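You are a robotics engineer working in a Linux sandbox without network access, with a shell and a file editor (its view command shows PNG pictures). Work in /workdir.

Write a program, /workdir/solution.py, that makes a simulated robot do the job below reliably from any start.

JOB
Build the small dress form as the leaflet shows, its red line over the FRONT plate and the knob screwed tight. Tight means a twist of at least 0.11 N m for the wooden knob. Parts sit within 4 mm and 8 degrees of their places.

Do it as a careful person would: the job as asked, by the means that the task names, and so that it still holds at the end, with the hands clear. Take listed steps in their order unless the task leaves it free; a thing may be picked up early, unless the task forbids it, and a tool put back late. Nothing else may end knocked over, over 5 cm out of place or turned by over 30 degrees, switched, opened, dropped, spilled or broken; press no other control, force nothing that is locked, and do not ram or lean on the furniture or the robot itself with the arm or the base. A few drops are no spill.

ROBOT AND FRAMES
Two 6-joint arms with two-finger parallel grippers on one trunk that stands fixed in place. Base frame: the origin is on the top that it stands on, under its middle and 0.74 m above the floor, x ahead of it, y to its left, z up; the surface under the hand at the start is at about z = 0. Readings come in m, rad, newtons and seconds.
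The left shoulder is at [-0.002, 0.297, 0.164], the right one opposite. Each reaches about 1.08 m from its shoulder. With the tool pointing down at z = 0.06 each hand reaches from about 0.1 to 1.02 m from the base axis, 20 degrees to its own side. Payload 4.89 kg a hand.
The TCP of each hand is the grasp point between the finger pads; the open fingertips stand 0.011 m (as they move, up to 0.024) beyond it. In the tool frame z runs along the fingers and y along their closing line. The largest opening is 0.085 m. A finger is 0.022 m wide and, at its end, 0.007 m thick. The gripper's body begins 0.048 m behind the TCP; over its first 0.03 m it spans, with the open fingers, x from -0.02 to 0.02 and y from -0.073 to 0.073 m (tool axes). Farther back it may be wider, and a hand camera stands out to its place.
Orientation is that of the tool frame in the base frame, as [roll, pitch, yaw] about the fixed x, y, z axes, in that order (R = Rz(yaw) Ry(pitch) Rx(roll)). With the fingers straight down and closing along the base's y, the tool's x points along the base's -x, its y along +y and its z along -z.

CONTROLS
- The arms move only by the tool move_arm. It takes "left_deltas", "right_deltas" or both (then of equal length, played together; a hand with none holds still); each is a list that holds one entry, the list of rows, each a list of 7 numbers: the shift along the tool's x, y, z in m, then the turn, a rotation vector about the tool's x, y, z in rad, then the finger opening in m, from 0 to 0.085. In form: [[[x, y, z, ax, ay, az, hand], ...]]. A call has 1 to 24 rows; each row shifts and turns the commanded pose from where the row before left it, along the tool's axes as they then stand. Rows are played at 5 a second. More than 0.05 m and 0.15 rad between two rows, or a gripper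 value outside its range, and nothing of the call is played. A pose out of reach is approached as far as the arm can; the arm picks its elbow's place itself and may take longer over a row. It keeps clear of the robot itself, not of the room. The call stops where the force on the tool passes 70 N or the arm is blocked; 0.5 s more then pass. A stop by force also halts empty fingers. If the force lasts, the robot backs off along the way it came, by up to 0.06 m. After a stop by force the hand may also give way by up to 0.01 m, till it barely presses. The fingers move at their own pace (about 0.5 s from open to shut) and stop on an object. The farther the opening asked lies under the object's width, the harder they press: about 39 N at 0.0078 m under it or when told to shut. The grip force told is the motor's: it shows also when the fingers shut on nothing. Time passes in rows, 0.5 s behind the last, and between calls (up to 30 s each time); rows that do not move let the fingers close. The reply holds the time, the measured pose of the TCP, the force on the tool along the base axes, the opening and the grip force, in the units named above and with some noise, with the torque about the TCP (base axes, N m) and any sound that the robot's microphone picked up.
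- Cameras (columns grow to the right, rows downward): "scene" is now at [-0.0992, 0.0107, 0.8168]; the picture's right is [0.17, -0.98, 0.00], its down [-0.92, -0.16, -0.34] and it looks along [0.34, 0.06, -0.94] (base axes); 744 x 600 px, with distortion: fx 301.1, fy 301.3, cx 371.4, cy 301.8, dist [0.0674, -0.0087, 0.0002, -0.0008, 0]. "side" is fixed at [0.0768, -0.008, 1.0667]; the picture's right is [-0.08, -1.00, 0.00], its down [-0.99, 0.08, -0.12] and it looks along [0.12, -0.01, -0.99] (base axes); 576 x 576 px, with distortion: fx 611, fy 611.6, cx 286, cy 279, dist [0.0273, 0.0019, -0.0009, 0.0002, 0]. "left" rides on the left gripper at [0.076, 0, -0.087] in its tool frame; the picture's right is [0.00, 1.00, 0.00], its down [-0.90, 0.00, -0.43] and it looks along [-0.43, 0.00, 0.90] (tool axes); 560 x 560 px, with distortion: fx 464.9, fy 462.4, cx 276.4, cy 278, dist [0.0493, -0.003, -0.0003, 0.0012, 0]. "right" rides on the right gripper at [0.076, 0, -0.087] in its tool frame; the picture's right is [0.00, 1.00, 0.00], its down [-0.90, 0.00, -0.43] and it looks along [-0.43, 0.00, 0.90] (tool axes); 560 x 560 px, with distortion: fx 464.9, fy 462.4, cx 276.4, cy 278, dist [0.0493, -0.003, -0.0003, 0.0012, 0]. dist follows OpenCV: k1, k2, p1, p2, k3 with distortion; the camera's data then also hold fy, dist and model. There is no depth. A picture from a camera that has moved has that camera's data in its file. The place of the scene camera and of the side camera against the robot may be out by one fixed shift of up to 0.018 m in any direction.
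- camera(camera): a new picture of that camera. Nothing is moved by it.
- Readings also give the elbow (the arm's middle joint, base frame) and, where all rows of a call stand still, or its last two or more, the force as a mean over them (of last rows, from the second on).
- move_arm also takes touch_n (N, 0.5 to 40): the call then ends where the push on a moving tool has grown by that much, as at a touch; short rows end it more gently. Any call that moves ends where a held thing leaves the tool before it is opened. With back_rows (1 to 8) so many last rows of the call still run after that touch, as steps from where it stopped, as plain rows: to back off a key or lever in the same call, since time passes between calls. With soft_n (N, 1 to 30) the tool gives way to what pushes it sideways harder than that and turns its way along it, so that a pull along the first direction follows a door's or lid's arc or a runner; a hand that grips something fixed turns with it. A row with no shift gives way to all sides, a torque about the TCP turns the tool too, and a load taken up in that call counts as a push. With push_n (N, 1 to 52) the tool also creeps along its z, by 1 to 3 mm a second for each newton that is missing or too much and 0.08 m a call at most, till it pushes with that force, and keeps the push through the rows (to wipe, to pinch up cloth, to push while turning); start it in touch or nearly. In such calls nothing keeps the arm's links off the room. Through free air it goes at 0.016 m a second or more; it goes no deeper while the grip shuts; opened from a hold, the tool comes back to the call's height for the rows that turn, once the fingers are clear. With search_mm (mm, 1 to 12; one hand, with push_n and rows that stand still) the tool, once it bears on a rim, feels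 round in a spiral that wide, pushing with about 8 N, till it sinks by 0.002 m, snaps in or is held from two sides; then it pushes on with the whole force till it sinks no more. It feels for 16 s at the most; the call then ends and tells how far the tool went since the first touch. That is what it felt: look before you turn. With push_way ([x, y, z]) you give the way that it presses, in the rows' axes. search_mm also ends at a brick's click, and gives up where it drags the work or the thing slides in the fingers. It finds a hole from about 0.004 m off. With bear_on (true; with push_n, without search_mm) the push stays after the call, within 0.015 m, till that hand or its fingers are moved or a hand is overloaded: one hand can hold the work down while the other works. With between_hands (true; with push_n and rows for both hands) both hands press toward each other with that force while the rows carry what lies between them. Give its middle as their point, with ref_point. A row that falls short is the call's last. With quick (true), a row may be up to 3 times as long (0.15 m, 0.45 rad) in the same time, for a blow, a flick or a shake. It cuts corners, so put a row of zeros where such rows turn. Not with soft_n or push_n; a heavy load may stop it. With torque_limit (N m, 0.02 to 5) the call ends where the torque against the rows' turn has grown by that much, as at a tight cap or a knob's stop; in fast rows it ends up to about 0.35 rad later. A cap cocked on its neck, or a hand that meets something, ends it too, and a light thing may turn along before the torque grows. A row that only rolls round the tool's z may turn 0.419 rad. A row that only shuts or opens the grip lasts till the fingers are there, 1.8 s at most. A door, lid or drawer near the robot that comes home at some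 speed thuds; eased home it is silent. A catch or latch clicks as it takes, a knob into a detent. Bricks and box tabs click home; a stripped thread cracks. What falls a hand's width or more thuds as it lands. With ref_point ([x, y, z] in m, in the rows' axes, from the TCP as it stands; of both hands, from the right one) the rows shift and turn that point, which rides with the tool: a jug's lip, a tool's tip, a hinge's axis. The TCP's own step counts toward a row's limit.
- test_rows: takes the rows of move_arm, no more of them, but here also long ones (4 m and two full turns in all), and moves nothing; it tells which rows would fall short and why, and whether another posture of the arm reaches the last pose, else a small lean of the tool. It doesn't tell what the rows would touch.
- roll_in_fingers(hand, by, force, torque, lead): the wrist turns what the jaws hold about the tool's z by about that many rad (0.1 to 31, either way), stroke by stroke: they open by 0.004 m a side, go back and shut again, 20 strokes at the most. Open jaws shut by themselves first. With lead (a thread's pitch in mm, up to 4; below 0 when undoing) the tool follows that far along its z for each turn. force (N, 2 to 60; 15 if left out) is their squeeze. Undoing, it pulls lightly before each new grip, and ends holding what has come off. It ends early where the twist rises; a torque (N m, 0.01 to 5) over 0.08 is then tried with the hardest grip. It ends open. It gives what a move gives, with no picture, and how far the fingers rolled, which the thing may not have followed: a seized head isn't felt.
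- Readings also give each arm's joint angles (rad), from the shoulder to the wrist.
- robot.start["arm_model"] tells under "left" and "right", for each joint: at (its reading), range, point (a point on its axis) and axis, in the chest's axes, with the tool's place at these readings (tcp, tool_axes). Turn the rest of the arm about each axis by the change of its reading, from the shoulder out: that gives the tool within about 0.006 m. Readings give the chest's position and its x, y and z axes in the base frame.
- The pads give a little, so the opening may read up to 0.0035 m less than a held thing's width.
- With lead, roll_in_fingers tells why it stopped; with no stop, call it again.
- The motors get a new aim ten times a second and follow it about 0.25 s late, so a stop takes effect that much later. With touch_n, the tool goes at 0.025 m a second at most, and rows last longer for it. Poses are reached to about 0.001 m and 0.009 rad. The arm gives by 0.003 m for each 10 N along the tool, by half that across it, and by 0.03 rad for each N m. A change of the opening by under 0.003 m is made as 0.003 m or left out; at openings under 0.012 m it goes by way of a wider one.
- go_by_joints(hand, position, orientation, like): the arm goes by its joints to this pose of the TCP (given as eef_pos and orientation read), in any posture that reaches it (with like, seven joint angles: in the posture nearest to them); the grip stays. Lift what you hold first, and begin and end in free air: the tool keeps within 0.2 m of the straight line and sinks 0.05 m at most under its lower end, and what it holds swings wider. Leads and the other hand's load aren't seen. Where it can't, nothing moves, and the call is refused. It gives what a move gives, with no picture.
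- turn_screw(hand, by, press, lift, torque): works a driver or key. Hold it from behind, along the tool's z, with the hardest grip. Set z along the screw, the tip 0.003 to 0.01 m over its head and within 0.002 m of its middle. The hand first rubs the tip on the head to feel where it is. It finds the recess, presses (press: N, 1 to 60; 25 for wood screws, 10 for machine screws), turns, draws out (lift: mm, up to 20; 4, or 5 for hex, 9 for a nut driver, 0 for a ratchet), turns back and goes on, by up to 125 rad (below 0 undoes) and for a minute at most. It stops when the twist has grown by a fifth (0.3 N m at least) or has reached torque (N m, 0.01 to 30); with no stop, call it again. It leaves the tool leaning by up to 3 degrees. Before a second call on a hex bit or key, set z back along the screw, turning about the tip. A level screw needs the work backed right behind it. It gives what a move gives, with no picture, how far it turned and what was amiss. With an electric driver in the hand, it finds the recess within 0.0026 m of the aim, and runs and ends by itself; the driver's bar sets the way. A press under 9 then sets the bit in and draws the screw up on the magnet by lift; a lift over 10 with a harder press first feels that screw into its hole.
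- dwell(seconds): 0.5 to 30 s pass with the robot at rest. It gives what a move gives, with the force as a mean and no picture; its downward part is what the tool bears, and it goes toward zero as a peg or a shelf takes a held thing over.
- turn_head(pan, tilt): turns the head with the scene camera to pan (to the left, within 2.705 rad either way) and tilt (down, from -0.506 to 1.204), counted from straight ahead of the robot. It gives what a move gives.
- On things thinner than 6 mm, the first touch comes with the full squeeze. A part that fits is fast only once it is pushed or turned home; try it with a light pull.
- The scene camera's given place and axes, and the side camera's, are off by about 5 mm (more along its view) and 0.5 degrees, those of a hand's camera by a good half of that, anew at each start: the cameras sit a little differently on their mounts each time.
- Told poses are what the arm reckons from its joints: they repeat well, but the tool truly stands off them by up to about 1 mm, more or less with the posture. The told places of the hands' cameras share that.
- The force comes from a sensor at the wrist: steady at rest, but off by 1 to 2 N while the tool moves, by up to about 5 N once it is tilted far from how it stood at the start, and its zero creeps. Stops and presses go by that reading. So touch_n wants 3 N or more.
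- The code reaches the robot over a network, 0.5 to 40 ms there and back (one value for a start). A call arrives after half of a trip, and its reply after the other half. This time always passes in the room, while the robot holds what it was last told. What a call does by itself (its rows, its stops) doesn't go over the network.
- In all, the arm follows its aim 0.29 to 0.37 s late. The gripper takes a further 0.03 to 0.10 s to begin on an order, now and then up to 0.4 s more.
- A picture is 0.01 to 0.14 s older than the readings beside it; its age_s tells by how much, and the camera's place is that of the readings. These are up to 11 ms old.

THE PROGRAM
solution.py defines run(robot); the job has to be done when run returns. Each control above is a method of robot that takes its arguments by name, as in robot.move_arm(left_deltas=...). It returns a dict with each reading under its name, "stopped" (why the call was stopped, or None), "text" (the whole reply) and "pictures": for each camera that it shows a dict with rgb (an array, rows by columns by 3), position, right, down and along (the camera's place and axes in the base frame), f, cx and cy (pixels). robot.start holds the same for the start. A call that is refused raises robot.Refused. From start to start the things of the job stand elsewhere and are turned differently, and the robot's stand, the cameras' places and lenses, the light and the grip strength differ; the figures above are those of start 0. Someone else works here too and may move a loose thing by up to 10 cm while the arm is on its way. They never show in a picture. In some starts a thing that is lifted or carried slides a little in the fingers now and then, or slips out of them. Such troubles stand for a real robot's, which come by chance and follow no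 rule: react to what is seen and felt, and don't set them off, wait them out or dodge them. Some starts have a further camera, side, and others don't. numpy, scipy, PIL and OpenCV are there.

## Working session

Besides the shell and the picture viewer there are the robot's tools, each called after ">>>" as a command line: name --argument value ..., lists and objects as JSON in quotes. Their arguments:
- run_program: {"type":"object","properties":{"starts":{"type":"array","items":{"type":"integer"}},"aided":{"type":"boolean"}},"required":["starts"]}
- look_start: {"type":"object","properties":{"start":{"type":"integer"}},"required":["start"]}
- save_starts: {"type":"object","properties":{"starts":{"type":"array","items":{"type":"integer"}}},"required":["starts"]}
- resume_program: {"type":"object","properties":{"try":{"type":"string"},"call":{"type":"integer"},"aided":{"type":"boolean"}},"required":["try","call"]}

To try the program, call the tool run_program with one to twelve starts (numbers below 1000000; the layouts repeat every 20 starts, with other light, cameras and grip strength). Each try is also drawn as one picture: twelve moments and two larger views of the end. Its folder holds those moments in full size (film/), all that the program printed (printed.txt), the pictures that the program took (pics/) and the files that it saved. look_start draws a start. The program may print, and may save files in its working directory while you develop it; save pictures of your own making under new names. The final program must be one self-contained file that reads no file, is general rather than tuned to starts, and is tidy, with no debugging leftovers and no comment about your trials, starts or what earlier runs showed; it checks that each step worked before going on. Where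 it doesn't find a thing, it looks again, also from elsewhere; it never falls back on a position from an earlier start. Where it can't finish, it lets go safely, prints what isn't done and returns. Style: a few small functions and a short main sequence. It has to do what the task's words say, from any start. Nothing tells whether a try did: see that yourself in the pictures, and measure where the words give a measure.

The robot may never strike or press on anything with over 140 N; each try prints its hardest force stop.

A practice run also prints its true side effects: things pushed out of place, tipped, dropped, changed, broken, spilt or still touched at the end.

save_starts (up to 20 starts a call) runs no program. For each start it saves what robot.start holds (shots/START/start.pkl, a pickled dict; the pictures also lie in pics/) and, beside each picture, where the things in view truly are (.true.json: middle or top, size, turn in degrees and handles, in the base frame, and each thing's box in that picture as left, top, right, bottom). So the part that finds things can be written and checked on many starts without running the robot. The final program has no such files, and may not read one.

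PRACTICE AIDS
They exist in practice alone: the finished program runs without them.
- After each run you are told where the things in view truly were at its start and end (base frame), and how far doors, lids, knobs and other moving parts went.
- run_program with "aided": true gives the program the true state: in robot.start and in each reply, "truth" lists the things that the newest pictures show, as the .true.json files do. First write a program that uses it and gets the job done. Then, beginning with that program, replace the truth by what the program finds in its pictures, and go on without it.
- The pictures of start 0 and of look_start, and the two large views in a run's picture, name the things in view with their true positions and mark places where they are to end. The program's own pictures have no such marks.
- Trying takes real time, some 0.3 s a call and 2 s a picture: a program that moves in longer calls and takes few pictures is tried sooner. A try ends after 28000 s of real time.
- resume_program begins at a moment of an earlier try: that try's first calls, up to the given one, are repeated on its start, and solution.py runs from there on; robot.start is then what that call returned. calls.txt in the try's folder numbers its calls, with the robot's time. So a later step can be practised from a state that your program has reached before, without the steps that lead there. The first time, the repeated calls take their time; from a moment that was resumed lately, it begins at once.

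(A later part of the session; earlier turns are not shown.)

```bash
cd /workdir/dev; ls; ls src; wc -l src/*; cat mk.sh; ls ../runs | tail -30; tail -40 ../runs/036_start224/log.txt
```

```text
MUJOCO_LOG.TXT
P1.pkl
P2.pkl
P3.pkl
P4.pkl
aid.py
aid_survey.py
base0.py
cam0.py
cont.py
cont2.py
devfit.py
drv.py
e.py
e1.py
e2.py
e3.py
e4.py
e5.py
e6.py
e7.py
e8.py
e9.py
f1.pkl
f1.py
f2.py
f3.py
f3b.py
f4.py
f4b.py
f5.py
fall.py
falls.pkl
fb.py
feas.py
feas.txt
fp.py
g.pkl
guard.py
kin0.py
kin1.py
m.py
m_bg.py
m_t25.py
mk.sh
mont.py
o1.txt
o2.txt
r.py
res.py
rv.py
show.py
src
src_v1
src_v2
src_v3
src_v4
src_v5
sub.py
t.py
t10.py
t11.py
t12.py
t13.py
t14.py
t15.py
t16.py
t17.py
t18.py
t19.py
t2.py
t20.py
t21.py
t22.py
t23.py
t24.py
t25.py
t26.py
t27.py
t28.py
t29.py
t3.py
t30.py
t31.py
t32.py
t33.py
t34.py
t35.py
t36.py
t37.py
t38.py
t39.py
t4.py
t40.py
t41.py
t42.py
t43.py
t44.py
t45.py
t46.py
t47.py
t48.py
t49.py
t5.py
t50.py
t51.py
t6.py
t7.py
t8.py
t9.py
tfall.py
tplan.py
tr.py
vis1.py
world1.py
x1.py
x2.py
x3.py
z.py
a_geometry.py
b_shapes.py
c_arms.py
d_vision.py
e_rig.py
f_plan.py
g_find.py
h_job.py
   74 src/a_geometry.py
  173 src/b_shapes.py
  184 src/c_arms.py
  251 src/d_vision.py
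  180 src/e_rig.py
  246 src/f_plan.py
  267 src/g_find.py
  265 src/h_job.py
 1640 total
#!/bin/bash
cd /workdir/dev; cat src/?_*.py > m.py; cat aid.py >> m.py; cat m.py "$@" > ../solution.py
029_start187
030_start201
030_start202
030_start208
030_start211
030_start213
030_start215
030_start217
030_start218
030_start219
030_start224
030_start225
030_start229
031_start224
032_start230
032_start231
032_start232
032_start233
032_start234
032_start235
032_start236
032_start237
032_start238
032_start239
032_start242
032_start248
033_start237
034_start237
035_start237
036_start224
travel left [ 1.039  0.051  1.656  1.706  1.56  -0.988] [0.008 0.035] 3
snap 153 1508.400
in hand second arm [ -1.1   0.5   1.1   0.2 -17.6 -13.5] 0.855
base bust [ -0.2   0.9   0.   -4.   -4.7 -26.8] 0.827
travel left [ 1.172  0.033  1.738  1.761  1.57  -0.854] [0.036 0.001] 3
snap 154 1514.500
in hand second arm [ 0.9 -0.2 -1.1  2.4  1.4 -9.4] 0.824
base bust [ -0.7   1.6   0.4  -0.4   0.4 -27.7] 0.836
stopped: stopped in row 13 (left hand): the force on the tool changed by as much as was asked; the commanded pose now lies on the row's line, as far along as the tool got
try (0, 0) 0.000 True 13.038 [-0.2 -0.1  1.5]
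stopped: stopped in row 7 (left hand): the force on the tool changed by as much as was asked; the commanded pose now lies on the row's line, as far along as the tool got
try (0, 0) 0.087 True 14.597 [ 0.2 -0.3  0.8]
snap 155 1526.400
peep [157 256 141 185 223 133 118 134 164 228 144 124 242 153 105 110 158] [0 0 0 0 0 1 1 1 1 1 0 0 1 1 1 1 1]
travel left [ 1.048  0.057  1.645  1.69   1.574 -0.97 ] [0.001 0.034] 2
snap 156 1528.300
in hand second arm [-1.1 -0.2  3.3 -5.  -1.9 27.7] 0.847
base bust [ -0.8   0.7  -0.1  -4.4  -6.3 -13.7] 0.823
travel left [ 1.17   0.033  1.745  1.77   1.571 -0.861] [0.034 0.001] 3
snap 157 1534.800
in hand second arm [  1.3  -0.   -0.9   1.4   7.9 -11.1] 0.813
base bust [ -0.9   2.4   0.3  -1.1  -4.6 -40.7] 0.839
try (0, 0) 0.000 False 2.907 [0.3 0.5 0.2]
stopped: stopped in row 9 (left hand): the force on the tool changed by as much as was asked; the commanded pose now lies on the row's line, as far along as the tool got
seat -1.886 [ 0.3 -0.4  1.2]
travel left [ 0.995  0.187  1.519  1.473  1.398 -2.516] [0.021 0.036] 2
snap 158 1555.000
travel left [1.251 0.03  1.699 1.727 1.616 1.6  ] [0.036 0.036] 3
snap 159 1564.200
relocate second arm [ -2.5   0.5   0.8   2.1 -50.5 -18.1] 0.796 True
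seated second arm [ -2.5   0.5   0.8   2.1 -50.5 -18.1] 0 0
===== first arm 1564.200
travel left [ 1.269 -0.392  2.139  1.926  1.8    0.899] [0.036 0.036] 4
snap 160 1568.600
travel left [ 0.797 -0.636  2.269  1.874  1.409 -0.579] [0.036 0.036] 2
snap 161 1572.200
relocate first arm [ 1.2 -2.4  0.4 -1.5  4.3 26.4] 0.816 True
seated first arm [ 1.2 -2.4  0.4 -1.5  4.3 26.4] 0 0
travel left [ 1.4  -0.4   0.9   0.5   1.57  0.  ] [0.036 0.036] 2
END {'MISHAP': 0, 'hunt': 5, 'DROP': 0}
```

```bash
cd /workdir/dev; cat src/a_geometry.py src/b_shapes.py src/c_arms.py
```

```text
"""Builds the small dress form: pole, dish, column, hip, waist, bust, neck plate, knob and the two arms.

Every thing is found by fitting the outline of its shape to pictures from a hand camera. Poses are 4 x 4 matrices;
a thing's own frame has z up and its front toward -y. One hand works at a time while the other is parked.
"""
from dataclasses import dataclass
from functools import cache

import cv2
import numpy as np
from numpy.linalg import inv, norm
from scipy.spatial import cKDTree
from scipy.spatial.transform import Rotation

MM = 0.001
PI = np.pi
UP = np.array([0.0, 0.0, 1.0])


class Mishap(Exception):
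    """A step did not go as planned."""


class Defeat(Exception):
    """The job can't be finished."""


# ------------------------------------------------------------------------------------------------------------ poses

def shift(x=0.0, y=0.0, z=0.0):
    offset = np.stack(np.broadcast_arrays(x, y, z), -1)
    pose = np.zeros(offset.shape[:-1] + (4, 4)) + np.eye(4)
    pose[..., :3, 3] = offset
    return pose


def turn(axis, angle):
    i, j = {"x": (1, 2), "y": (2, 0), "z": (0, 1)}[axis]
    pose = np.zeros(np.shape(angle) + (4, 4)) + np.eye(4)
    pose[..., i, i] = pose[..., j, j] = np.cos(angle)
    pose[..., j, i], pose[..., i, j] = np.sin(angle), -np.sin(angle)
    return pose


def from_twist(twist):
    """The pose for a shift followed by a rotation vector."""
    pose = shift(*twist.T[:3])
    pose[..., :3, :3] = Rotation.from_rotvec(twist[..., 3:]).as_matrix()
    return pose


def to_twist(pose):
    return np.r_[pose[:3, 3], Rotation.from_matrix(pose[:3, :3]).as_rotvec()]


def between(start, end, step, angle=0.12):
    """Poses along the straight way from start to end, the end included."""
    twist = to_twist(inv(start) @ end)
    count = max(1, int(np.ceil(max(norm(twist[:3]) / step, norm(twist[3:]) / angle))))
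    return [start @ from_twist(twist * (k + 1) / count) for k in range(count)]


def placed(pose, points):
    return points @ pose[:3, :3].T + pose[:3, 3]


def placed_in_each(poses, points):
    return points @ poses[:, :3, :3].transpose(0, 2, 1) + poses[:, None, :3, 3]


def unit(vectors):
    return vectors / (norm(vectors, axis=-1, keepdims=True) + 1e-12)


# ---------------------------------------------------------------------------------------- shapes, measures in mm

@dataclass(eq=False)
class Shape:
    edges: np.ndarray       # both ends and the normals of the two faces that meet there
    sharp: np.ndarray       # edges that show even where they are no outline
    faces: np.ndarray       # triangles

    def __add__(self, other):
        return Shape(*map(np.concatenate, zip(vars(self).values(), vars(other).values())))

    def moved(self, pose):
        edges = np.concatenate([placed(pose, self.edges[:, :2]), self.edges[:, 2:] @ pose[:3, :3].T], 1)
        return Shape(edges, self.sharp, placed(pose, self.faces))


def ring(a, z, b=None, y=0.0, power=2.0, count=32):
    angle = (np.arange(count) + 0.5) * 2 * PI / count
    c, s = np.cos(angle), np.sin(angle)
    size = (abs(c) ** power + abs(s) ** power) ** (-1 / power)
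    return np.c_[a * size * c, y + (b or a) * size * s, z + 0 * angle] * MM


def oblong(a, z, b=None, x=0.0, y=0.0):
    return (np.array([[1, 1, 0], [-1, 1, 0], [-1, -1, 0], [1, -1, 0]]) * [a, b or a, 0] + [x, y, z]) * MM


def loft(*rings):
    """The closed body through rings that are listed from the bottom outward and up."""
    a = np.array([0 * rings[0] + rings[0].mean(0), *rings, 0 * rings[0] + rings[-1].mean(0)])
    b = np.roll(a, -1, 1)
    n = unit(np.cross(b[1:] - a[:-1], a[1:] - b[:-1]))
    edges = np.r_[np.stack([a[1:-1], b[1:-1], n[:-1], n[1:]], 2),
                  np.stack([a[1:-2], a[2:-1], n[1:-1], np.roll(n[1:-1], 1, 1)], 2)].reshape(-1, 4, 3)
    faces = np.r_[np.stack([a[1:-1], b[1:-1], b[2:]], 2), np.stack([a[:-2], b[1:-1], a[1:-1]], 2)]
    return Shape(edges, (edges[:, 2] * edges[:, 3]).sum(1) < 0.72, faces.reshape(-1, 3, 3))


def turned(*profile, count=32):
    return loft(*[ring(radius, z, count=count) for radius, z in profile])


def padded(*profile, chest=()):
    rings = [ring(a, z, b, y, 2.4 if a > 15 else 2) for a, b, y, z in profile]
    for points, swell in zip(rings, chest):
        points[:, 1] -= swell * MM * (points[:, 1] < 0) * np.exp(-((abs(points[:, 0]) / MM - 15) / 9) ** 2)
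    return loft(*rings)


def block(a, b, bottom, top, x=0.0, y=0.0):
    return loft(oblong(a, bottom, b, x, y), oblong(a, top, b, x, y))


def mark(outline, normal=UP):
    """A closed line on a flat face."""
    edges = np.stack([outline, np.roll(outline, -1, 0), 0 * outline + normal, 0 * outline + normal], 1)
    return Shape(edges, np.ones(len(edges), bool), np.zeros((0, 3, 3)))


def bore(bottom, top):
    return mark(oblong(5.3, top)) + mark(oblong(5.3, bottom), -UP)


def bracket(x, y, top):
    return block(4.3, 8.8, top - 14, top, x, y) + mark(oblong(1.8, top, 6.3, x, y))


def box(a, b, bottom, top, x=0.0, y=0.0, lean=0.0):
    """A solid to keep clear of: its pose and half sizes. With b = 0 it is a cylinder."""
    middle = shift(x * MM, y * MM, (bottom + top) / 2 * MM)
    return middle @ turn("x", lean), np.array([a, b, (top - bottom) / 2]) * MM


SHAPES = {
    "leaflet": loft(oblong(210, 0, 96.5), oblong(210, 265, 1, y=37.5)),
    "stand board": block(105, 100, 0, 8) + block(11.9, 11.9, 8, 33.6, -68.2, 62),
    "body board": block(105, 100, 0, 8) + block(5.8, 38.9, 8, 134, 56.4, 53.2)
    + bracket(66.7, 28.3, 134) + bracket(66.7, 78.3, 134),
    "foot": turned((60, 0), (60, 7.1), (56.7, 10.6), (20, 13.2), count=48) + block(9.8, 9.8, 13.2, 37)
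    + mark(oblong(5.15, 37)) + mark(oblong(16.3, 13.2, 5.4, y=-47.6)),
    "pole": loft(oblong(4, 0), oblong(5, 2), oblong(5, 233), oblong(4, 235)) + turned((4, 235), (4, 244.3), (3, 246)),
    "dish": turned((20, 0), (28.1, 3), (29.1, 14.1), (27.1, 14.1), (26.1, 6.1), (20, 5.1)) + bore(0, 5.1),
    "column": turned((14, 0), (14, 3.9), (11.1, 7), (13.4, 13), (13.7, 21), (13.4, 29), (11.1, 35), (14, 38.1), (14, 42))
    + bore(0, 42),
    "hip": padded((42.3, 25.8, 0.9, 0), (43.2, 27, 1.3, 12), (42.6, 26.8, 1.6, 24), (38.8, 24.8, 1.1, 38),
                  (33.2, 21.9, 0, 50)) + bore(0, 50),
    "waist": padded((33.2, 21.9, 0, 0), (29.8, 20, 0, 8), (28.4, 19.6, 0, 14), (29.5, 20.1, 0, 20), (32.1, 21.4, 0, 28))
    + bore(0, 28),
    "bust": padded((32.2, 21.4, 0, 0), (34.9, 22.5, 0, 12), (36.5, 24, 0, 20), (37.5, 23, 0, 28), (38.4, 21, 0, 40),
                   (39.7, 16, 0.4, 50), (32.9, 14, 1, 57), (12.9, 13, 0, 64), (12.5, 12.5, 0, 76),
                   chest=(0, 3.5, 8.5, 7.5, 2))
    + bore(0, 76) + bracket(-42.7, 0, 48) + bracket(42.7, 0, 48),
    "neck plate": turned((14.4, 0), (15.05, 8.2), (13.1, 10)) + bore(0, 10),
    "knob": turned((10.9, 0), (10.9, 2.7), (10.3, 4.9), (13.2, 9.3), (13.6, 16), (13.4, 20), (11.5, 23.7), (5.8, 26.9),
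                   (1, 28)),
    "arm": turned((5.1, -121), (6.9, -112), (8.4, -80), (9.45, -50), (10.6, -17), (9.6, -6.1), (6.05, 0), count=24)
    + block(4.6, 5.9, -8.3, -5.3, -12.6) + block(1.5, 5.9, -25, -8.3, -15.7),
}
SOLIDS = {
    "leaflet": [box(210, 4, -17, 283, y=-28, lean=-0.468), box(210, 4, -4, 270, y=65, lean=0.219),
                box(210, 55, 0, 120, y=25), box(210, 72, 0, 55, y=7)],
    "stand board": [box(105, 100, 0, 8), box(12, 12, 8, 34, -68, 62), box(6, 6, 8, 30, 35, 45)]
    + [box(5, 5, 8, 22, x, y) for x, y in ((-68, -50), (0, -55), (66, -55))],
    "body board": [box(105, 100, 0, 8), box(6, 39, 8, 134, 56.4, 53.2)]
    + [box(5, 5, 8, 24, x, y) for x, y in ((-52, -52), (52, -52), (-48, 48))],
    "foot": [box(60, 0, 0, 13), box(10, 10, 13, 37)],
    "pole": [box(5, 5, 0, 246)],
    "dish": [box(29, 0, 0, 14)],
    "column": [box(14, 0, 0, 42)],
    "hip": [box(42, 27, 0, 38, y=1), box(34, 22, 38, 50)],
    "waist": [box(32, 22, 0, 28)],
    "bust": [box(36, 27, 0, 48, y=-3), box(47, 9, 34, 48), box(34, 14, 48, 60), box(13, 0, 60, 76)],
    "neck plate": [box(15, 0, 0, 10)],
    "knob": [box(13.6, 0, 0, 28)],
    "arm": [box(10.6, 0, -122, 0)],
}
ROOM = [box(3000, 3000, -999, 0), box(3000, 500, 0, 3000, y=-1100), box(500, 3000, 0, 3000, x=1190),
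        box(210, 620, 615, 1000, x=625), box(65, 20, 510, 620, 625, 355), box(65, 20, 510, 620, 625, -355)]
MAST = [box(47, 0, 0, 100), box(103, 22, 98, 126, x=-28), box(100, 140, 790, 1010, x=-160),
        (shift(-0.083, 0, 0.46) @ turn("y", -0.22), np.array([0.018, 0.018, 0.36]))]
MAST_FACES = (turned((42, 0), (42, 50), (25, 98)) + block(103, 22, 98, 126, x=-28)).faces
UNSEEN = [box(250, 600, 0, 268, x=450), box(150, 170, 0, 268, x=50)]
HANGING = shift(-15.7 * MM, 0, -15 * MM) @ turn("y", 0.062) @ shift(15.7 * MM, 0, 15 * MM)
PEGS = {"stand board": {"pole": (-68, 62, 8), "dish": (34.7, 45.1, 14), "column": (-68, -50, 8),
                        "neck plate": (0, -55, 8), "knob": (66, -55, 8)},
        "body board": {"hip": (-52, -52.5, 8), "waist": (52, -52, 8), "bust": (-48, 48.2, 8),
                       "first arm": (82.4, 78.3, 142.6), "second arm": (82.4, 28.3, 142.6)}}


def kind(name):
    return "arm" if name.endswith("arm") else name


def settled(name, pose):
    """How a part that is put in this pose comes to rest: an arm swings in on its hook."""
    return pose @ HANGING if kind(name) == "arm" else pose


def on_pegs(board):
    return {name: settled(name, shift(*np.multiply(place, MM))) for name, place in PEGS[board].items()}


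def shape_of(name):
    """A thing goes by its name; a group of things by its shape."""
    return name if isinstance(name, Shape) else SHAPES[kind(name)]


@cache
def surface(name):
    return np.concatenate([np.linspace(a, b, int(norm(b - a) / 0.002) + 2)[:-1] for a, b in shape_of(name).edges[:, :2]])


def middle(name, pose):
    heights = surface(name)[:, 2]
    return placed(pose, UP * (heights.min() + heights.max()) / 2)


def resting(name, pose):
    """The part turned as in this pose, on the table with its middle over the origin."""
    return shift(*-middle(name, pose)[:2], -placed(pose, surface(name))[:, 2].min()) @ pose


def lying(name, tilt, roll):
    return resting(name, turn("x", np.radians(tilt)) @ turn("z", np.radians(roll)))


def on_its_side(name):
    """The ways in which a part lies still on its side."""
    rests = [lying(name, 90, roll) for roll in range(0, 360, 15)]
    heights = np.array([middle(name, rest)[2] for rest in rests])
    return [rest for rest, height in zip(rests, heights) if height < heights.min() + 0.003]


# ------------------------------------------------------------------------------------- the arms and their clearance

HANDS = ("right", "left")
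MIRROR = {"right": np.eye(4), "left": np.diag([1.0, -1, 1, 1])}
SHOULDER = shift(0.06, -0.42, 0.164)
LIMITS = np.array([[-2.967, 2.967], [-1.658, 1.954], [0.035, 2.862], [-1.151, 4.764], [0.3, 2.84], [-3.054, 3.054]])
PARKED = {"right": np.array([1.5, -0.08, 0.32, 0.24, 1.57, 0]), "left": np.array([1.4, -0.4, 0.9, 0.5, 1.57, 0])}
DOWN = turn("y", PI)
CAMERA_LEAN = 0.4433
CAMERA = shift(0.076, 0, -0.087) @ turn("y", -CAMERA_LEAN) @ turn("z", PI / 2)
WIDEST = 0.085


def link_poses(hand, joints):
    """The poses of the four links and of the tool, for each row of joint angles."""
    q = np.atleast_2d(joints).T
    links = [MIRROR[hand] @ SHOULDER @ turn("z", q[0])]
    links.append(links[-1] @ shift(0, 0.138, 0) @ turn("y", q[1]))
    links.append(links[-1] @ shift(0, -0.131, 0.425) @ turn("y", q[2]))
    links.append(links[-1] @ shift(0, 0.127, 0.392) @ turn("y", -q[3]))
    wrist = links[-1] @ shift(x=0.1) @ turn("x", PI / 2 - q[4]) @ turn("z", -q[5])
    return links + [wrist @ DOWN @ shift(z=0.242) @ MIRROR[hand]]


def joints_for(hand, tools, margin=(0.14, 0.14, 0.09, 0.14, 0.14, 0.14)):
    """Joint angles with the elbow up for each tool pose; nan where they do not keep the margin to their limits."""
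    wrist = inv(SHOULDER) @ MIRROR[hand] @ np.reshape(tools, (-1, 4, 4)) @ MIRROR[hand] @ shift(z=-0.242) @ DOWN
    x, y, z = wrist[:, :3, 3].T
    with np.errstate(invalid="ignore"):
        pan = np.arctan2(y, x) - np.arcsin(0.134 / np.hypot(x, y))
        w = turn("z", -pan) @ wrist
        pitch = np.arctan2(w[:, 0, 2], w[:, 2, 2])
        out, up = w[:, 0, 3] - 0.1 * np.cos(pitch), z + 0.1 * np.sin(pitch)
        elbow = np.arccos((out ** 2 + up ** 2 - 0.425 ** 2 - 0.392 ** 2) / (2 * 0.425 * 0.392))
        lift = np.arctan2(out, up) - np.arctan2(0.392 * np.sin(elbow), 0.425 + 0.392 * np.cos(elbow))
        q = np.c_[pan, lift, elbow, lift + elbow - pitch, np.arccos(-w[:, 1, 2]), -np.arctan2(w[:, 1, 0], w[:, 1, 1])]
        q = (q - LIMITS.mean(1) + PI) % (2 * PI) - PI + LIMITS.mean(1)
        q[~((q > LIMITS[:, 0] + margin) & (q < LIMITS[:, 1] - margin)).all(1)] = np.nan
    return q


def pointing(heading, tilt):
    """The tool pointing down, then tilted about its closing line; a tilt above zero raises the camera."""
    return turn("z", heading) @ turn("y", tilt) @ DOWN


def beads(start, end, radius, count):
    """A row of spheres: centres and radii."""
    return np.c_[np.linspace(start, end, count), np.zeros(count) + radius]


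LINKS = [np.r_[beads((0, 0, -0.15), (0, 0, 0.015), np.linspace(0.083, 0.063, 5), 5),
               beads((0, 0.04, 0), (0, 0.15, 0), 0.064, 4)],
         np.r_[beads((0, 0, 0.05), (0, 0, 0.375), [0.06, 0.05] + [0.046] * 5 + [0.05, 0.06], 9),
               beads((0, 0.012, 0.425), (0, -0.125, 0.425), 0.063, 5)],
         np.r_[beads((0, 0, 0.05), (0, 0, 0.36), [0.055] + [0.041] * 9, 10),
               beads((0, -0.018, 0.392), (0, 0.09, 0.392), 0.043, 5)],
         beads((-0.022, 0, 0), (0.07, 0, 0), 0.043, 5)]
BASE, UPPER_ARM, FOREARM, WRIST, HAND = slice(0, 5), slice(0, 16), slice(16, 36), slice(36, None), slice(46, None)


def tip_reach(gap):
    """How far the fingertips stand beyond the TCP at this opening."""
    return 0.011 + 0.0572 * (np.sqrt(1 - ((gap / 2 - 0.0051) / 0.0572) ** 2) - 0.757)


@cache
def hand_beads(gap, leeway=0.0):
    """The wrist, the camera, the fingers and the casing on the back; the leeway thins the last two for close work."""
    tip, y = tip_reach(gap), gap / 2
    crank = np.arccos((y - 0.0055) / 0.0575) - 0.99
    knuckle, follower = np.array([0, 0.0306 + 0.0317 * np.cos(crank), 0.0317 * np.sin(crank) - 0.0835]), (0, y, tip)
    finger = np.concatenate(
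        [beads((x, y + 0.0035, tip - 0.004), (x, y + 0.0035, tip - 0.032), 0.0035, 5) for x in (-0.007, 0, 0.007)]
        + [beads((-0.0095, y + 0.002, tip - 0.0015), (0.0095, y + 0.002, tip - 0.0015), 0.0015, 2)]
        + [beads((x, 0.013, -0.0775), np.add(follower, (x, 0.008, -0.044)), 0.008, 4) for x in (-0.011, 0.011)]
        + [beads(knuckle, np.add(follower, (0, 0.025, -0.051)), 0.0075, 5), beads((0, 0.04, -0.08), knuckle, 0.008, 2),
           beads(np.add(follower, (0, 0.009, -0.02)), np.add(follower, (0, 0.016, -0.042)), 0.007, 3)])
    casing = np.concatenate([beads((-0.049, -0.01, z), (-0.049, 0.01, z), 0.005, 3) for z in (-0.087, -0.102, -0.117)])
    slim = np.r_[finger, finger * [1, -1, 1, 1], casing] - [0, 0, 0, leeway]
    return np.r_[beads((0, 0, -0.265), (0, 0, -0.115), np.linspace(0.043, 0.039, 7), 7),
                 beads((0, -0.018, -0.068), (0, 0.018, -0.068), 0.021, 3),
                 beads((0, -0.012, -0.09), (0, 0.012, -0.09), 0.03, 2),
                 beads((0.04, 0, -0.115), (0.066, 0, -0.108), 0.01, 3),
                 beads((0.083, -0.004, -0.102), (0.083, 0.004, -0.102), 0.021, 2), slim]


def part_beads(name, pose):
    rows = []
    for place, (a, b, c) in SOLIDS[kind(name)]:
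        radius = min(a, b or a, c, 0.012)
        spans = [np.linspace(radius - s, s - radius, int(s / radius + 0.99)) for s in (a, b or a, c)]
        centres = np.stack(np.meshgrid(*spans), -1).reshape(-1, 3)
        rows.append(np.c_[placed(pose @ place, centres), radius + 0 * centres[:, 0]])
    return np.concatenate(rows)


def arm_beads(hand, joints, on_tool):
    groups = LINKS + [on_tool]
    centres = [placed_in_each(poses, group[:, :3]) for poses, group in zip(link_poses(hand, joints), groups)]
    return np.concatenate(centres, 1), np.concatenate(groups)[:, 3]


def gap_to_solids(centres, radii, solids, enough=0.06):
    """For each set of beads the least gap to the solids."""
    least = np.full(len(centres), enough)
    low, high = centres.min(0) - (radii + enough)[:, None], centres.max(0) + (radii + enough)[:, None]
    for pose, (a, b, c) in solids:
        extent = abs(pose[:3, :3]) @ [a, b or a, c]
        near = ((low < pose[:3, 3] + extent) & (high > pose[:3, 3] - extent)).all(1)
        if near.any():
            x, y, z = abs(pose[:3, :3].T @ (centres[:, near].reshape(-1, 3) - pose[:3, 3]).T)
            out = np.array([x - a, y - b, z - c] if b else [np.hypot(x, y) - a, z - c])
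            gaps = np.sqrt((np.maximum(out, 0) ** 2).sum(0)) + np.minimum(out.max(0), 0)
            least = np.minimum(least, (gaps.reshape(len(centres), -1) - radii[near]).min(1))
    return least


def gap_to_beads(centres, radii, others, other_radii, enough=0.06):
    reach = (radii[:, None] + other_radii + enough)[..., None]
    near = (centres.min(0)[:, None] < others.max(0) + reach) & (centres.max(0)[:, None] > others.min(0) - reach)
    i, j = np.nonzero(near.all(-1))
    return (norm(centres[:, i] - others[:, j], axis=2) - radii[i] - other_radii[j]).min(1, initial=enough)


def stretch(joints):
    """How far the wrist stands out from the shoulder's axis; near it the arm may flip into another posture."""
    _, lift, elbow, wrist = joints.T[:4]
    return 0.425 * np.sin(lift) + 0.392 * np.sin(lift + elbow) + 0.1 * np.cos(lift + elbow - wrist)


def clearance(hand, joints, on_tool, solids, resting=PARKED):
    """For each row of joint angles the least gap to the solids, the room and the robot, the other arm resting."""
    joints = np.atleast_2d(joints)
    least, valid = np.full(len(joints), -1.0), ~np.isnan(joints).any(1)
    if valid.any():
        other = HANDS[1 - HANDS.index(hand)]
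        c, r = arm_beads(hand, joints[valid], on_tool)
        moving = c[:, BASE.stop:], r[BASE.stop:]
        to_robot = [gap_to_beads(c, r, *arm_beads(other, resting[other], hand_beads(WIDEST))) - 0.024,
                    gap_to_beads(c[:, WRIST], r[WRIST], c[:, UPPER_ARM], r[UPPER_ARM]) - 0.02,
                    gap_to_beads(c[:, HAND], r[HAND], c[:, FOREARM], r[FOREARM]) - 0.012,
                    gap_to_solids(*moving, MAST) - 0.008, stretch(joints[valid]) - 0.07]
        least[valid] = np.min(to_robot + [gap_to_solids(*moving, ROOM + solids)], 0)
    return least


def joint_line(start, end, step=0.03):
    return np.linspace(start, end, int(abs(end - start).max() / step) + 2)


def find_way(is_free, start, end, tries=2500):
    """Joint angles to pass from start to end, by growing a random tree from each of them; None if there is no way."""
    rng = np.random.default_rng(0)
    low = np.maximum(np.minimum(start, end) - 0.8, LIMITS[:, 0] + 0.1)
    high = np.minimum(np.maximum(start, end) + 0.8, LIMITS[:, 1] - 0.1)

    def is_open(a, b):
        return is_free(joint_line(a, b, 0.2)) and is_free(joint_line(a, b))

    def grow(branches, goal, reach):
        branch = min(branches, key=lambda b: abs(b[-1] - goal) @ [3, 3, 2, 1, 1, 0.5])
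        node = branch[-1] + (goal - branch[-1]) * min(1, reach / (abs(goal - branch[-1]).max() + 1e-9))
        if is_open(branch[-1], node):
            branches.append(branch + [node])
            return True
        return False

    if is_open(start, end):
        return [start, end]
    trees = [[start]], [[end]]
    for k in range(tries):
        this, other = trees[k % 2], trees[1 - k % 2]
        if grow(this, rng.uniform(low, high), rng.choice([0.15, 0.5])) and grow(other, this[-1][-1], 9):
            way = trees[0][-1] + trees[1][-1][-2::-1]
            way = [q for a, b in zip(way, way[1:]) for q in joint_line(a, b, 0.4)[:-1]] + [end]
            for _ in range(50):
                i, j = sorted(rng.integers(0, len(way), 2))
                if j > i + 1 and is_open(way[i], way[j]):
                    way = way[:i + 1] + way[j:]
            return way
    return None
```

```bash
cd /workdir/dev; cat src/d_vision.py src/e_rig.py
```

```text
# ----------------------------------------------------------------------------------------------------------- seeing

class View:
    """A picture, the pose of its camera and the faces that stand in its way, by name."""

    def __init__(self, picture, pose, screens):
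        self.picture, self.pose, self.screens = picture, pose, screens
        self.image = picture["rgb"].astype(np.float32)

    def project(self, points):
        lens = self.picture
        x, y, z = np.moveaxis((points - self.pose[:3, 3]) @ self.pose[:3, :3], -1, 0)
        x, y = x / np.maximum(z, 1e-3), y / np.maximum(z, 1e-3)
        k1, k2, p1, p2 = lens["dist"][:4]
        r2 = np.minimum(x * x + y * y, 4)
        k = 1 + k1 * r2 + k2 * r2 * r2
        return np.stack([lens["cx"] + lens["f"] * (x * k + 2 * p1 * x * y + p2 * (r2 + 2 * x * x)),
                         lens["cy"] + lens["fy"] * (y * k + 2 * p2 * x * y + p1 * (r2 + 2 * y * y))], -1)

    def shows(self, pixels):
        return ((pixels > 4) & (pixels < np.array(self.image.shape[1::-1]) - 5)).all(-1)

    def eye_in(self, pose):
        return placed(inv(pose), self.pose[:3, 3])

    def only(self, *names):
        """The same view with none but the named screens."""
        return View(self.picture, self.pose, {name: self.screens[name] for name in names})

    def across(self, points, directions):
        """The pixels of points on edges, and the directions across these edges in the picture."""
        pixels = self.project(points)
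        return pixels, unit(self.project(points + 1e-4 * directions) - pixels)[:, ::-1] * [-1, 1]


def finger_faces(gap):
    tip, y = tip_reach(gap) / MM, gap / 2 / MM
    boxes = [(13, 6, tip - 40, tip + 2, y + 4.5), (20, 18, -80, tip - 33, y + 16), (10, 5, tip - 40, tip - 8, y + 12)]
    return np.concatenate([block(*size, y=side * middle).faces for *size, middle in boxes for side in (-1, 1)])


def is_hidden(points, eye, faces):
    rays, corners = points - eye, faces - eye
    normals = np.cross(corners[:, 1] - corners[:, 0], corners[:, 2] - corners[:, 0])
    levels = (normals * corners[:, 0]).sum(1)
    sides = np.cross(corners, np.roll(corners, -1, 1))
    middle = rays.mean(0)
    near = (levels < 0) & (sides @ middle < norm(sides, axis=2) * norm(rays - middle, axis=1).max()).all(1)
    hit = (rays * (1 - 0.003 / norm(rays, axis=1, keepdims=True))) @ normals[near].T < levels[near]
    for side in range(3):
        hit &= rays @ sides[near, side].T <= 0
    return hit.any(1)


def in_sight(view, name, pose, points):
    """Which of these points on a thing, given in its frame, the view should show."""
    points, others = placed(pose, points), [faces for other, faces in view.screens.items() if other != name]
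    seen = view.shows(view.project(points))
    if seen.any():
        screens = np.concatenate([placed(pose, shape_of(name).faces)] + others)
        seen[seen] = ~is_hidden(points[seen], view.pose[:3, 3], screens)
    return seen


def outline(view, name, pose, spacing=4.0):
    """Points on those edges of a thing that the view should show, and the edges' directions, in the thing's frame."""
    shape = shape_of(name)
    to_eye = unit(view.eye_in(pose) - shape.edges[:, :2].mean(1))
    facing = (shape.edges[:, 2:] * to_eye[:, None]).sum(2)
    ends = shape.edges[(facing.prod(1) < 0) | (shape.sharp & (facing.max(1) > 0.15)), :2]
    lengths = norm(np.diff(view.project(placed(pose, ends)), axis=1)[:, 0], axis=1)
    run = np.r_[0, np.cumsum(np.minimum(lengths, 1500))]
    index, share = np.divmod(np.interp(np.arange(spacing / 2, run[-1], spacing), run, np.arange(len(run))), 1)
    start, end = ends[index.astype(int)].transpose(1, 0, 2)
    points = start + share[:, None] * (end - start)
    keep = in_sight(view, name, pose, points)
    return points[keep], unit(end - start)[keep]


def nearest_edges(view, pixels, across, reach):
    """How far across each pixel the nearest clear edge lies, and its strength from 0 to 1."""
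    steps = np.arange(-reach - 1.5, reach + 1.6, 0.5)
    line = pixels[:, None] + steps[:, None] * across[:, None]
    colours = np.mean([cv2.remap(view.image, np.float32(line + across[:, None, ::-1] * [side, -side]), None,
                                 cv2.INTER_CUBIC, borderMode=cv2.BORDER_REPLICATE) for side in (-1.5, 0, 1.5)], 0)
    change = colours[:, 3:] + colours[:, 2:-1] - colours[:, 1:-2] - colours[:, :-3]
    size, contrast = norm(change, axis=2), norm(change / (colours[:, 2:-1] + colours[:, 1:-2] + 60), axis=2)
    before, here, after, offsets = size[:, :-2], size[:, 1:-1], size[:, 2:], steps[3:-2] - 0.25
    strength = np.minimum(contrast[:, 1:-1] / 0.15, 1) * (here >= before) * (here > after)
    best = np.argmax(strength * np.exp(-0.7 * (offsets / reach) ** 2), 1)
    before, here, after, strength = (a[np.arange(len(best)), best] for a in (before, here, after, strength))
    return offsets[best] + 0.25 * np.clip((before - after) / (before - 2 * here + after - 1e-6), -1, 1), strength


def match_edges(view, name, pose, reach):
    """Outline points, the pixels of the edges found near them, the directions across and the strengths."""
    points, directions = outline(view, name, pose)
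    if len(points) < 8:
        return np.zeros((0, 3)), np.zeros((0, 2)), np.zeros((0, 2)), np.zeros(0)
    pixels, across = view.across(placed(pose, points), directions @ pose[:3, :3].T)
    offsets, strength = nearest_edges(view, pixels, across, reach)
    return points, pixels + offsets[:, None] * across, across, strength


def support(views, name, pose):
    """The share of the thing's outline that lies on edges in the views."""
    strength = np.concatenate([match_edges(view, name, pose, 1.5)[3] for view in views])
    return strength.sum() / (len(strength) + 10)


def fit(views, name, pose, slack, pivot, start=np.zeros(6), reaches=(8, 5, 3, 2, 2), camera_slack=np.zeros(6)):
    """Moves a pose till the thing's outline lies on the edges in the views; gives it and the camera's correction.

    The slack tells how far it is expected to shift along and turn about the axes of the pivot.
    """
    scale = np.r_[slack, camera_slack]
    freedoms = np.diag(scale)[scale > 0]

    def poses_at(x):
        twists = x @ freedoms
        return pivot @ from_twist(twists[:6]) @ inv(pivot) @ pose, from_twist(twists[6:])

    def as_told(x):
        thing, correction = poses_at(x)
        return [view.pose @ inv(view.pose @ correction) @ thing for view in views]

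    def misses(x):
        return np.concatenate([((view.project(placed(thing, points)) - pixels) * across).sum(1)
                               for view, thing, (points, pixels, across, _) in zip(views, as_told(x), matches)])

    x = np.r_[start, np.zeros(6)][scale > 0]
    for reach in reaches:
        matches = [match_edges(view, name, thing, reach) for view, thing in zip(views, as_told(x))]
        trust = np.concatenate([match[3] for match in matches]) ** 2
        trust *= 100 * len(views) / (len(trust) + 100)
        miss, step = misses(x), 0 * x
        slopes = np.array([(misses(x + 0.01 * axis) - miss) / 0.01 for axis in np.eye(len(x))])
        for k in range(8):
            weights = trust / (1 + ((miss + step @ slopes) / (reach * max(0.25, 0.7 ** k))) ** 2)
            step = -np.linalg.solve(slopes * weights @ slopes.T + np.eye(len(x)), slopes * weights @ miss + x)
        x = x + step
    return poses_at(x)


def edge_maps(view, tolerance):
    """For each of eight directions, how clear an edge lies within so many pixels."""
    image = cv2.GaussianBlur(view.image, (0, 0), 0.8 + tolerance / 6)
    gx, gy = (cv2.Sobel(image, cv2.CV_32F, *order) * (0.8 + tolerance / 6) / (image + 30) for order in ((1, 0), (0, 1)))
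    change = [norm(gx * np.cos(k * PI / 8) + gy * np.sin(k * PI / 8), axis=2) for k in range(8)]
    disc = cv2.getStructuringElement(cv2.MORPH_ELLIPSE, (2 * int(tolerance * 0.7) + 1,) * 2)
    maps = [cv2.dilate(np.float32(np.clip((change[k] - 2 * change[k - 4]) / 0.3, 0, 1)), disc) for k in range(8)]
    maps = np.array([cv2.GaussianBlur(edges, (0, 0), tolerance / 2.5) for edges in maps])
    maps[:, [0, -1]] = maps[:, :, [0, -1]] = 0
    return maps - 0.4 * maps.mean(0)


def look_up(maps, directions, pixels):
    column, row = np.moveaxis(np.clip(pixels + 0.5, 0, np.array(maps.shape[:0:-1]) - 1).astype(int), -1, 0)
    return maps[directions, row, column]


def sketch(view, name, pose, count=90):
    """Some points of the outline in the thing's frame, and which of the eight directions runs across each."""
    points, directions = outline(view, name, pose)
    chosen = np.unique(np.linspace(0, len(points), count, endpoint=False).astype(int))[:len(points)]
    across = view.across(placed(pose, points[chosen]), directions[chosen] @ pose[:3, :3].T)[1]
    return points[chosen], np.round(np.arctan2(across[:, 1], across[:, 0]) / (PI / 8)).astype(int) % 8


def locate(views, name, pose, slack, pivot):
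    """The best fit from several likely starts within the slack, and its support."""
    starts = np.random.default_rng(0).normal(size=(3000, 6))
    variants = pivot @ from_twist(starts * slack) @ inv(pivot) @ pose
    scores = -0.005 * (starts ** 2).sum(1)
    for view in views:
        points, directions = sketch(view, name, pose)
        pixels = view.project(placed_in_each(variants, points))
        scores += look_up(edge_maps(view, 3), directions, pixels).sum(1) / (len(points) + 10) / len(views)
    fits = [fit(views, name, pose, slack, pivot, start)[0] for start in [0 * slack, *starts[np.argsort(-scores)[:4]]]]
    return max(((pose, support(views, name, pose)) for pose in fits), key=lambda found: found[1])


def search(views, name, spot, radius, rests):
    """Places, the best first, where a thing may stand in one of the rests near a spot: for each some rough poses."""
    size = max(norm(placed(rest, surface(name))[:, :2], axis=1).max() for rest in rests)
    top = max(placed(rest, surface(name))[:, 2].max() for rest in rests)
    step = max(size / 20, 0.0025)
    margin, span = int(size / step) + 2, int(radius / step)
    z, y, x = np.mgrid[0:top / step + 2, -span - margin:span + margin + 1, -span - margin:span + margin + 1] * step
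    volumes = []
    for view in views:
        maps = edge_maps(view, step * view.picture["f"] / norm(view.pose[:3, 3] - spot))
        volume = look_up(maps, slice(None), view.project(np.stack([x, y, z], -1) + spot))
        volumes.append(np.lib.stride_tricks.sliding_window_view(volume, (2 * span + 1,) * 2, (2, 3)))
    found = []
    for pose in [turn("z", yaw) @ rest for rest in rests for yaw in np.arange(0, 2 * PI, 2 * step / size)]:
        scores, total = 0, 10
        for view, volume in zip(views, volumes):
            points, directions = sketch(view.only(), name, shift(*spot) @ pose)
            i, j, k = np.round(placed(pose, points) / step).astype(int).T
            scores, total = scores + volume[directions, k, j + margin, i + margin].sum(0), total + len(points)
        for j, i in np.argwhere(scores == cv2.dilate(scores, np.ones((21, 21))))[:30]:
            found.append((scores[j, i] / total, spot + step * np.array([i - span, j - span, 0]), pose))
    places = {}
    for _, point, pose in sorted(found, key=lambda item: -item[0]):
        key = next((key for key in places if abs(point - key).max() < 6 * step), tuple(point))
        places.setdefault(key, []).append((point, pose))
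    return [[shift(*point) @ pose for point, pose in place[:16]] for place in places.values()]


def red_line(views, name, pose):
    """Up to 1 if the views show the red line where this pose has it, down to -1 if they show none there."""
    if name not in ("hip", "waist", "bust"):
        return 0
    middles = shape_of(name).edges[:, :2].mean(1)
    _, y, z = middles[(abs(middles[:, 0]) < 1e-4) & (middles[:, 1] < -0.0135)].T
    heights = np.linspace(0.002, z.max() - 0.002, 20)
    line, votes = np.c_[0 * heights, np.interp(heights, z, y) - 0.0005, heights], []
    for view in views:
        red, green = view.image[..., 0], view.image[..., 1]
        is_red = cv2.dilate(np.uint8(red - green > 0.3 * (red + green + 20)), np.ones((11, 11)))
        seen = in_sight(view, name, pose, line) & (unit(view.eye_in(pose) - line)[:, 1] < -0.3)
        votes += list(2.0 * look_up(is_red[None], 0, view.project(placed(pose, line[seen]))) - 1)
    return sum(votes) / (len(votes) + 5)


def colours_at(view, points):
    return look_up(view.image.transpose(2, 0, 1), slice(None), view.project(points)) + 8


def has_its_colour(views, name, pose):
    """Whether the views show the part's stuff in this pose: yellow brass, dark wood or pale cloth."""
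    faces, colours = shape_of(name).faces, []
    normals = np.cross(faces[:, 1] - faces[:, 0], faces[:, 2] - faces[:, 0])
    for view in views:
        areas = (normals @ view.eye_in(pose)).clip(0).cumsum()
        points = faces[np.searchsorted(areas, np.linspace(0, areas[-1], 150))].mean(1)
        colours.append(colours_at(view, placed(pose, points[in_sight(view, name, pose, points)])))
    red, green, blue = np.concatenate(colours, 1)
    brass, wood = blue < 0.66 * green, (green < 90) & (red > 1.17 * green)
    right = brass if name in ("pole", "dish", "neck plate") else wood if name in ("column", "knob") else ~brass & ~wood
    return right.sum() > 0.15 * len(right)


def brass_beyond(view, pose):
    """How far the pole's brass goes on below this pose; its long edges cannot tell that it has slid along them."""
    facing = view.eye_in(pose) * [1, 1, 0]
    line = placed(pose, 0.005 * facing / abs(facing).max() - np.arange(80)[:, None] * MM * UP)
    _, green, blue = colours_at(view, line)
    return np.cumprod((blue < 0.48 * green) & view.shows(view.project(line))).sum() * MM


# ------------------------------------------------------------------------------------- the robot and what it knows

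WIDE, NARROW = 0.0095, 0.004
PLAY = {WIDE: 0.016, NARROW: 0.009}     # by margin: how much wider than a part the fingers open


class Rig:
    """The robot with its working hand, and what is known of the things."""

    def __init__(self, robot):
        self.robot, self.now, self.hand = robot, robot.start, HANDS[0]
        self.openings = dict.fromkeys(HANDS, WIDEST)
        self.corrections = {}   # of the cameras on their mounts
        self.poses = {}         # of the things that stand or lie somewhere
        self.held = {}          # the part in the hand, with its pose in the tool frame
        self.lost = {}          # the last known poses of parts that are not there any more
        self.former = {}        # the poses from which parts have been taken
        self.shunned = []       # the tool poses of grips that have failed
        self.done = {}          # the parts that are built in, with their poses in the foot's frame
        self.loads = {"leaflet": {}, **{board: on_pegs(board) for board in PEGS}, "foot": self.done}
        self.unseen = []        # the space that has not been looked into
        self.is_tight = False   # the knob
        self.margin = WIDE      # that the arm is to keep in gripping
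        self.whim, self.random = 0, np.random.default_rng(0)    # after a mishap the choices are varied

    def reading(self, name):
        return np.array(self.now[f"{self.hand}_{name}"])

    @property
    def joints(self):
        return {hand: np.delete(self.now[f"{hand}_joint angles"], 2) for hand in HANDS}

    @property
    def gap(self):
        return float(self.reading("finger_gap"))

    @property
    def tool(self):
        pose = shift(*self.reading("eef_pos"))
        pose[:3, :3] = Rotation.from_euler("xyz", self.reading("orientation")).as_matrix()
        return pose

    def solids(self, without=()):
        return [(pose @ place, size) for name, pose in self.poses.items() if name not in without
                for place, size in SOLIDS[kind(name)]]

    def place(self, carrier, pose):
        """Notes where the leaflet, a board or the foot is, and with it all that it carries."""
        self.poses.update({carrier: pose, **{name: pose @ place for name, place in self.loads[carrier].items()}})

    def laden(self, carrier):
        return sum((shape_of(name).moved(place) for name, place in self.loads[carrier].items()), shape_of(carrier))

    def remove(self, name):
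        """Notes that a part has left its place, and gives the pose that it had."""
        for load in self.loads.values():
            load.pop(name, None)
        self.former[name] = self.poses.pop(name)
        return self.former[name]

    def on_tool(self):
        return np.concatenate([hand_beads(self.gap)] + [part_beads(*held) for held in self.held.items()])

    def play(self, poses, **options):
        """Takes the tool through the poses, five a second; tells why it stopped short, if it did."""
        rows = [[*to_twist(inv(a) @ b).tolist(), self.openings[self.hand]] for a, b in zip([self.tool] + poses, poses)]
        for first in range(0, len(rows), 24):
            self.now = self.robot.move_arm(**{f"{self.hand}_deltas": [rows[first:first + 24]]}, **options)
            if self.held and ("left the tool" in str(self.now["stopped"]) or self.gap < self.openings[self.hand] + 0.004):
                name, in_tool = self.held.popitem()
                self.lost[name] = self.tool @ in_tool
                raise Mishap("it slipped out of the fingers")
            if self.now["stopped"]:
                return self.now["stopped"]
        return None

    def slide(self, goal, step=0.015):
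        """Goes straight to the goal and comes to rest."""
        if self.play(between(self.tool, goal, step) + [goal]):
            raise Mishap("the hand was stopped on its way")

    def feel(self, goal, step=0.001, force=8, **options):
        """Goes straight toward the goal; tells whether a touch ended that."""
        return bool(self.play(between(self.tool, goal, step, 0.02), touch_n=force, **options))

    def load(self):
        """The downward force on the resting tool."""
        self.now = self.robot.dwell(seconds=0.5)
        return -self.reading("force")[2]

    def set_opening(self, opening):
        opening = float(np.clip(opening, 0, WIDEST))
        if opening != self.openings[self.hand]:
            self.openings[self.hand] = opening
            self.play([self.tool] * 2)

    def travel(self, goal):
        """Goes to these joint angles by a way that is clear of everything known."""
        start, around = self.joints[self.hand], (self.on_tool(), self.solids() + self.unseen, self.joints)
        at_ends = clearance(self.hand, [start, goal], *around)

        def is_free(joints):
            near_ends = at_ends - 0.002 + 0.05 * abs(joints[:, None] - [start, goal]).max(2)
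            return (clearance(self.hand, joints, *around) > np.minimum(near_ends.min(1), 0.018)).all()

        way = find_way(is_free, start, goal) if at_ends[1] > 0 else None
        log("travel", self.hand, goal, at_ends, way and len(way))
        if way is None:
            raise Mishap("there is no free way for the arm")
        joints = np.concatenate([joint_line(a, b, 0.004) for a, b in zip(way, way[1:])])
        tools = link_poses(self.hand, joints)[-1]
        turns = Rotation.from_matrix(tools[:-1, :3, :3].transpose(0, 2, 1) @ tools[1:, :3, :3]).magnitude()
        times = np.max([norm(np.diff(tools[:, :3, 3], axis=0), axis=1) / 0.035, turns / 0.125,
                        abs(np.diff(joints, axis=0)).max(1) / 0.125], 0).cumsum()
        stopped = self.play(list(tools[1:][np.diff(np.floor(times), prepend=0) > 0]) + [tools[-1]] * 3)
        if stopped or abs(self.joints[self.hand] - goal).max() > 0.08:
            raise Mishap("the arm did not get where it was sent")

    def reach(self, tool):
        self.travel(joints_for(self.hand, tool, 0.03)[0])

    def has_room(self, tools):
        return clearance(self.hand, joints_for(self.hand, tools), self.on_tool(), self.solids()) > 0.012

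    def park(self):
        self.travel(PARKED[self.hand])

    def use(self, hand):
        if hand != self.hand:
            self.park()
            self.hand = hand

    def screens(self, tool):
        things = {**self.poses, **{name: tool @ in_tool for name, in_tool in self.held.items()}}
        return {"fingers": placed(tool, finger_faces(self.gap)), "mast": MAST_FACES,
                **{name: placed(pose, shape_of(name).faces) for name, pose in things.items()}}

    def snap(self):
        picture = self.robot.camera(camera=self.hand)["pictures"][self.hand]
        pose = shift(*picture["position"])
        pose[:3, :3] = Rotation.from_matrix(np.c_[picture["right"], picture["down"], picture["along"]]).as_matrix()
        return View(picture, pose @ self.corrections.get(self.hand, np.eye(4)), self.screens(self.tool))

    def vantage(self, hand, point, distance, slants, taken, without):
        """The cost and the joint angles of the handiest pose from which a hand's camera has the point in sight."""
        headings, slant = (np.radians(a).ravel() for a in np.meshgrid(range(0, 360, 20), slants))
        cameras = pointing(headings, CAMERA_LEAN - slant) @ CAMERA
        cameras[:, :3, 3] = point - distance * cameras[:, :3, 2]
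        joints = joints_for(hand, cameras @ inv(CAMERA))
        on_tool = self.on_tool() if self.held else np.concatenate([hand_beads(gap) for gap in (0.02, 0.05, WIDEST)])
        room = clearance(hand, joints, on_tool, self.solids() + self.unseen)
        sight = point - cameras[:, None, :3, 2] * np.linspace(0.03, distance, 12)[:, None]
        hidden = gap_to_solids(sight, np.zeros(12), self.solids(without) + MAST, 0.02)
        costs = abs(joints - (self.joints if hand == self.hand else PARKED)[hand]).max(1) + 3 * (hand != self.hand)
        costs += 2 * abs(slant - slant[0]) - 30 * np.minimum(room, 0.04) - 200 * hidden
        costs += self.whim * self.random.random(len(costs))
        for view in taken:
            costs += 10 * np.maximum(cameras[:, :3, 2] @ view.pose[:3, 2] - 0.8, 0) / 0.2
        costs = np.where((room > 0.016) & (hidden > 0), costs, np.inf)
        return costs.min(), joints[costs.argmin()]

    def look_at(self, point, distance, count=1, slants=(0, 14, -15, 28), hands=HANDS, through=()):
        """Up to so many views of the point from about that far, from different sides; slants in degrees from above."""
        views = []
        for _ in range(count):
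            for extra in (0, 0.06, 0.14):
                offers = {hand: self.vantage(hand, point, distance + extra, slants, views, through)
                          for hand in ([self.hand] if self.held else hands)}
                hand = min(offers, key=lambda h: offers[h][0])
                if offers[hand][0] < np.inf:
                    self.use(hand)
                    self.travel(offers[hand][1])
                    self.set_opening(self.openings[hand] if self.held else WIDEST)
                    views.append(self.snap())
                    break
        if not views:
            raise Mishap("there is no room to look")
        return views
```

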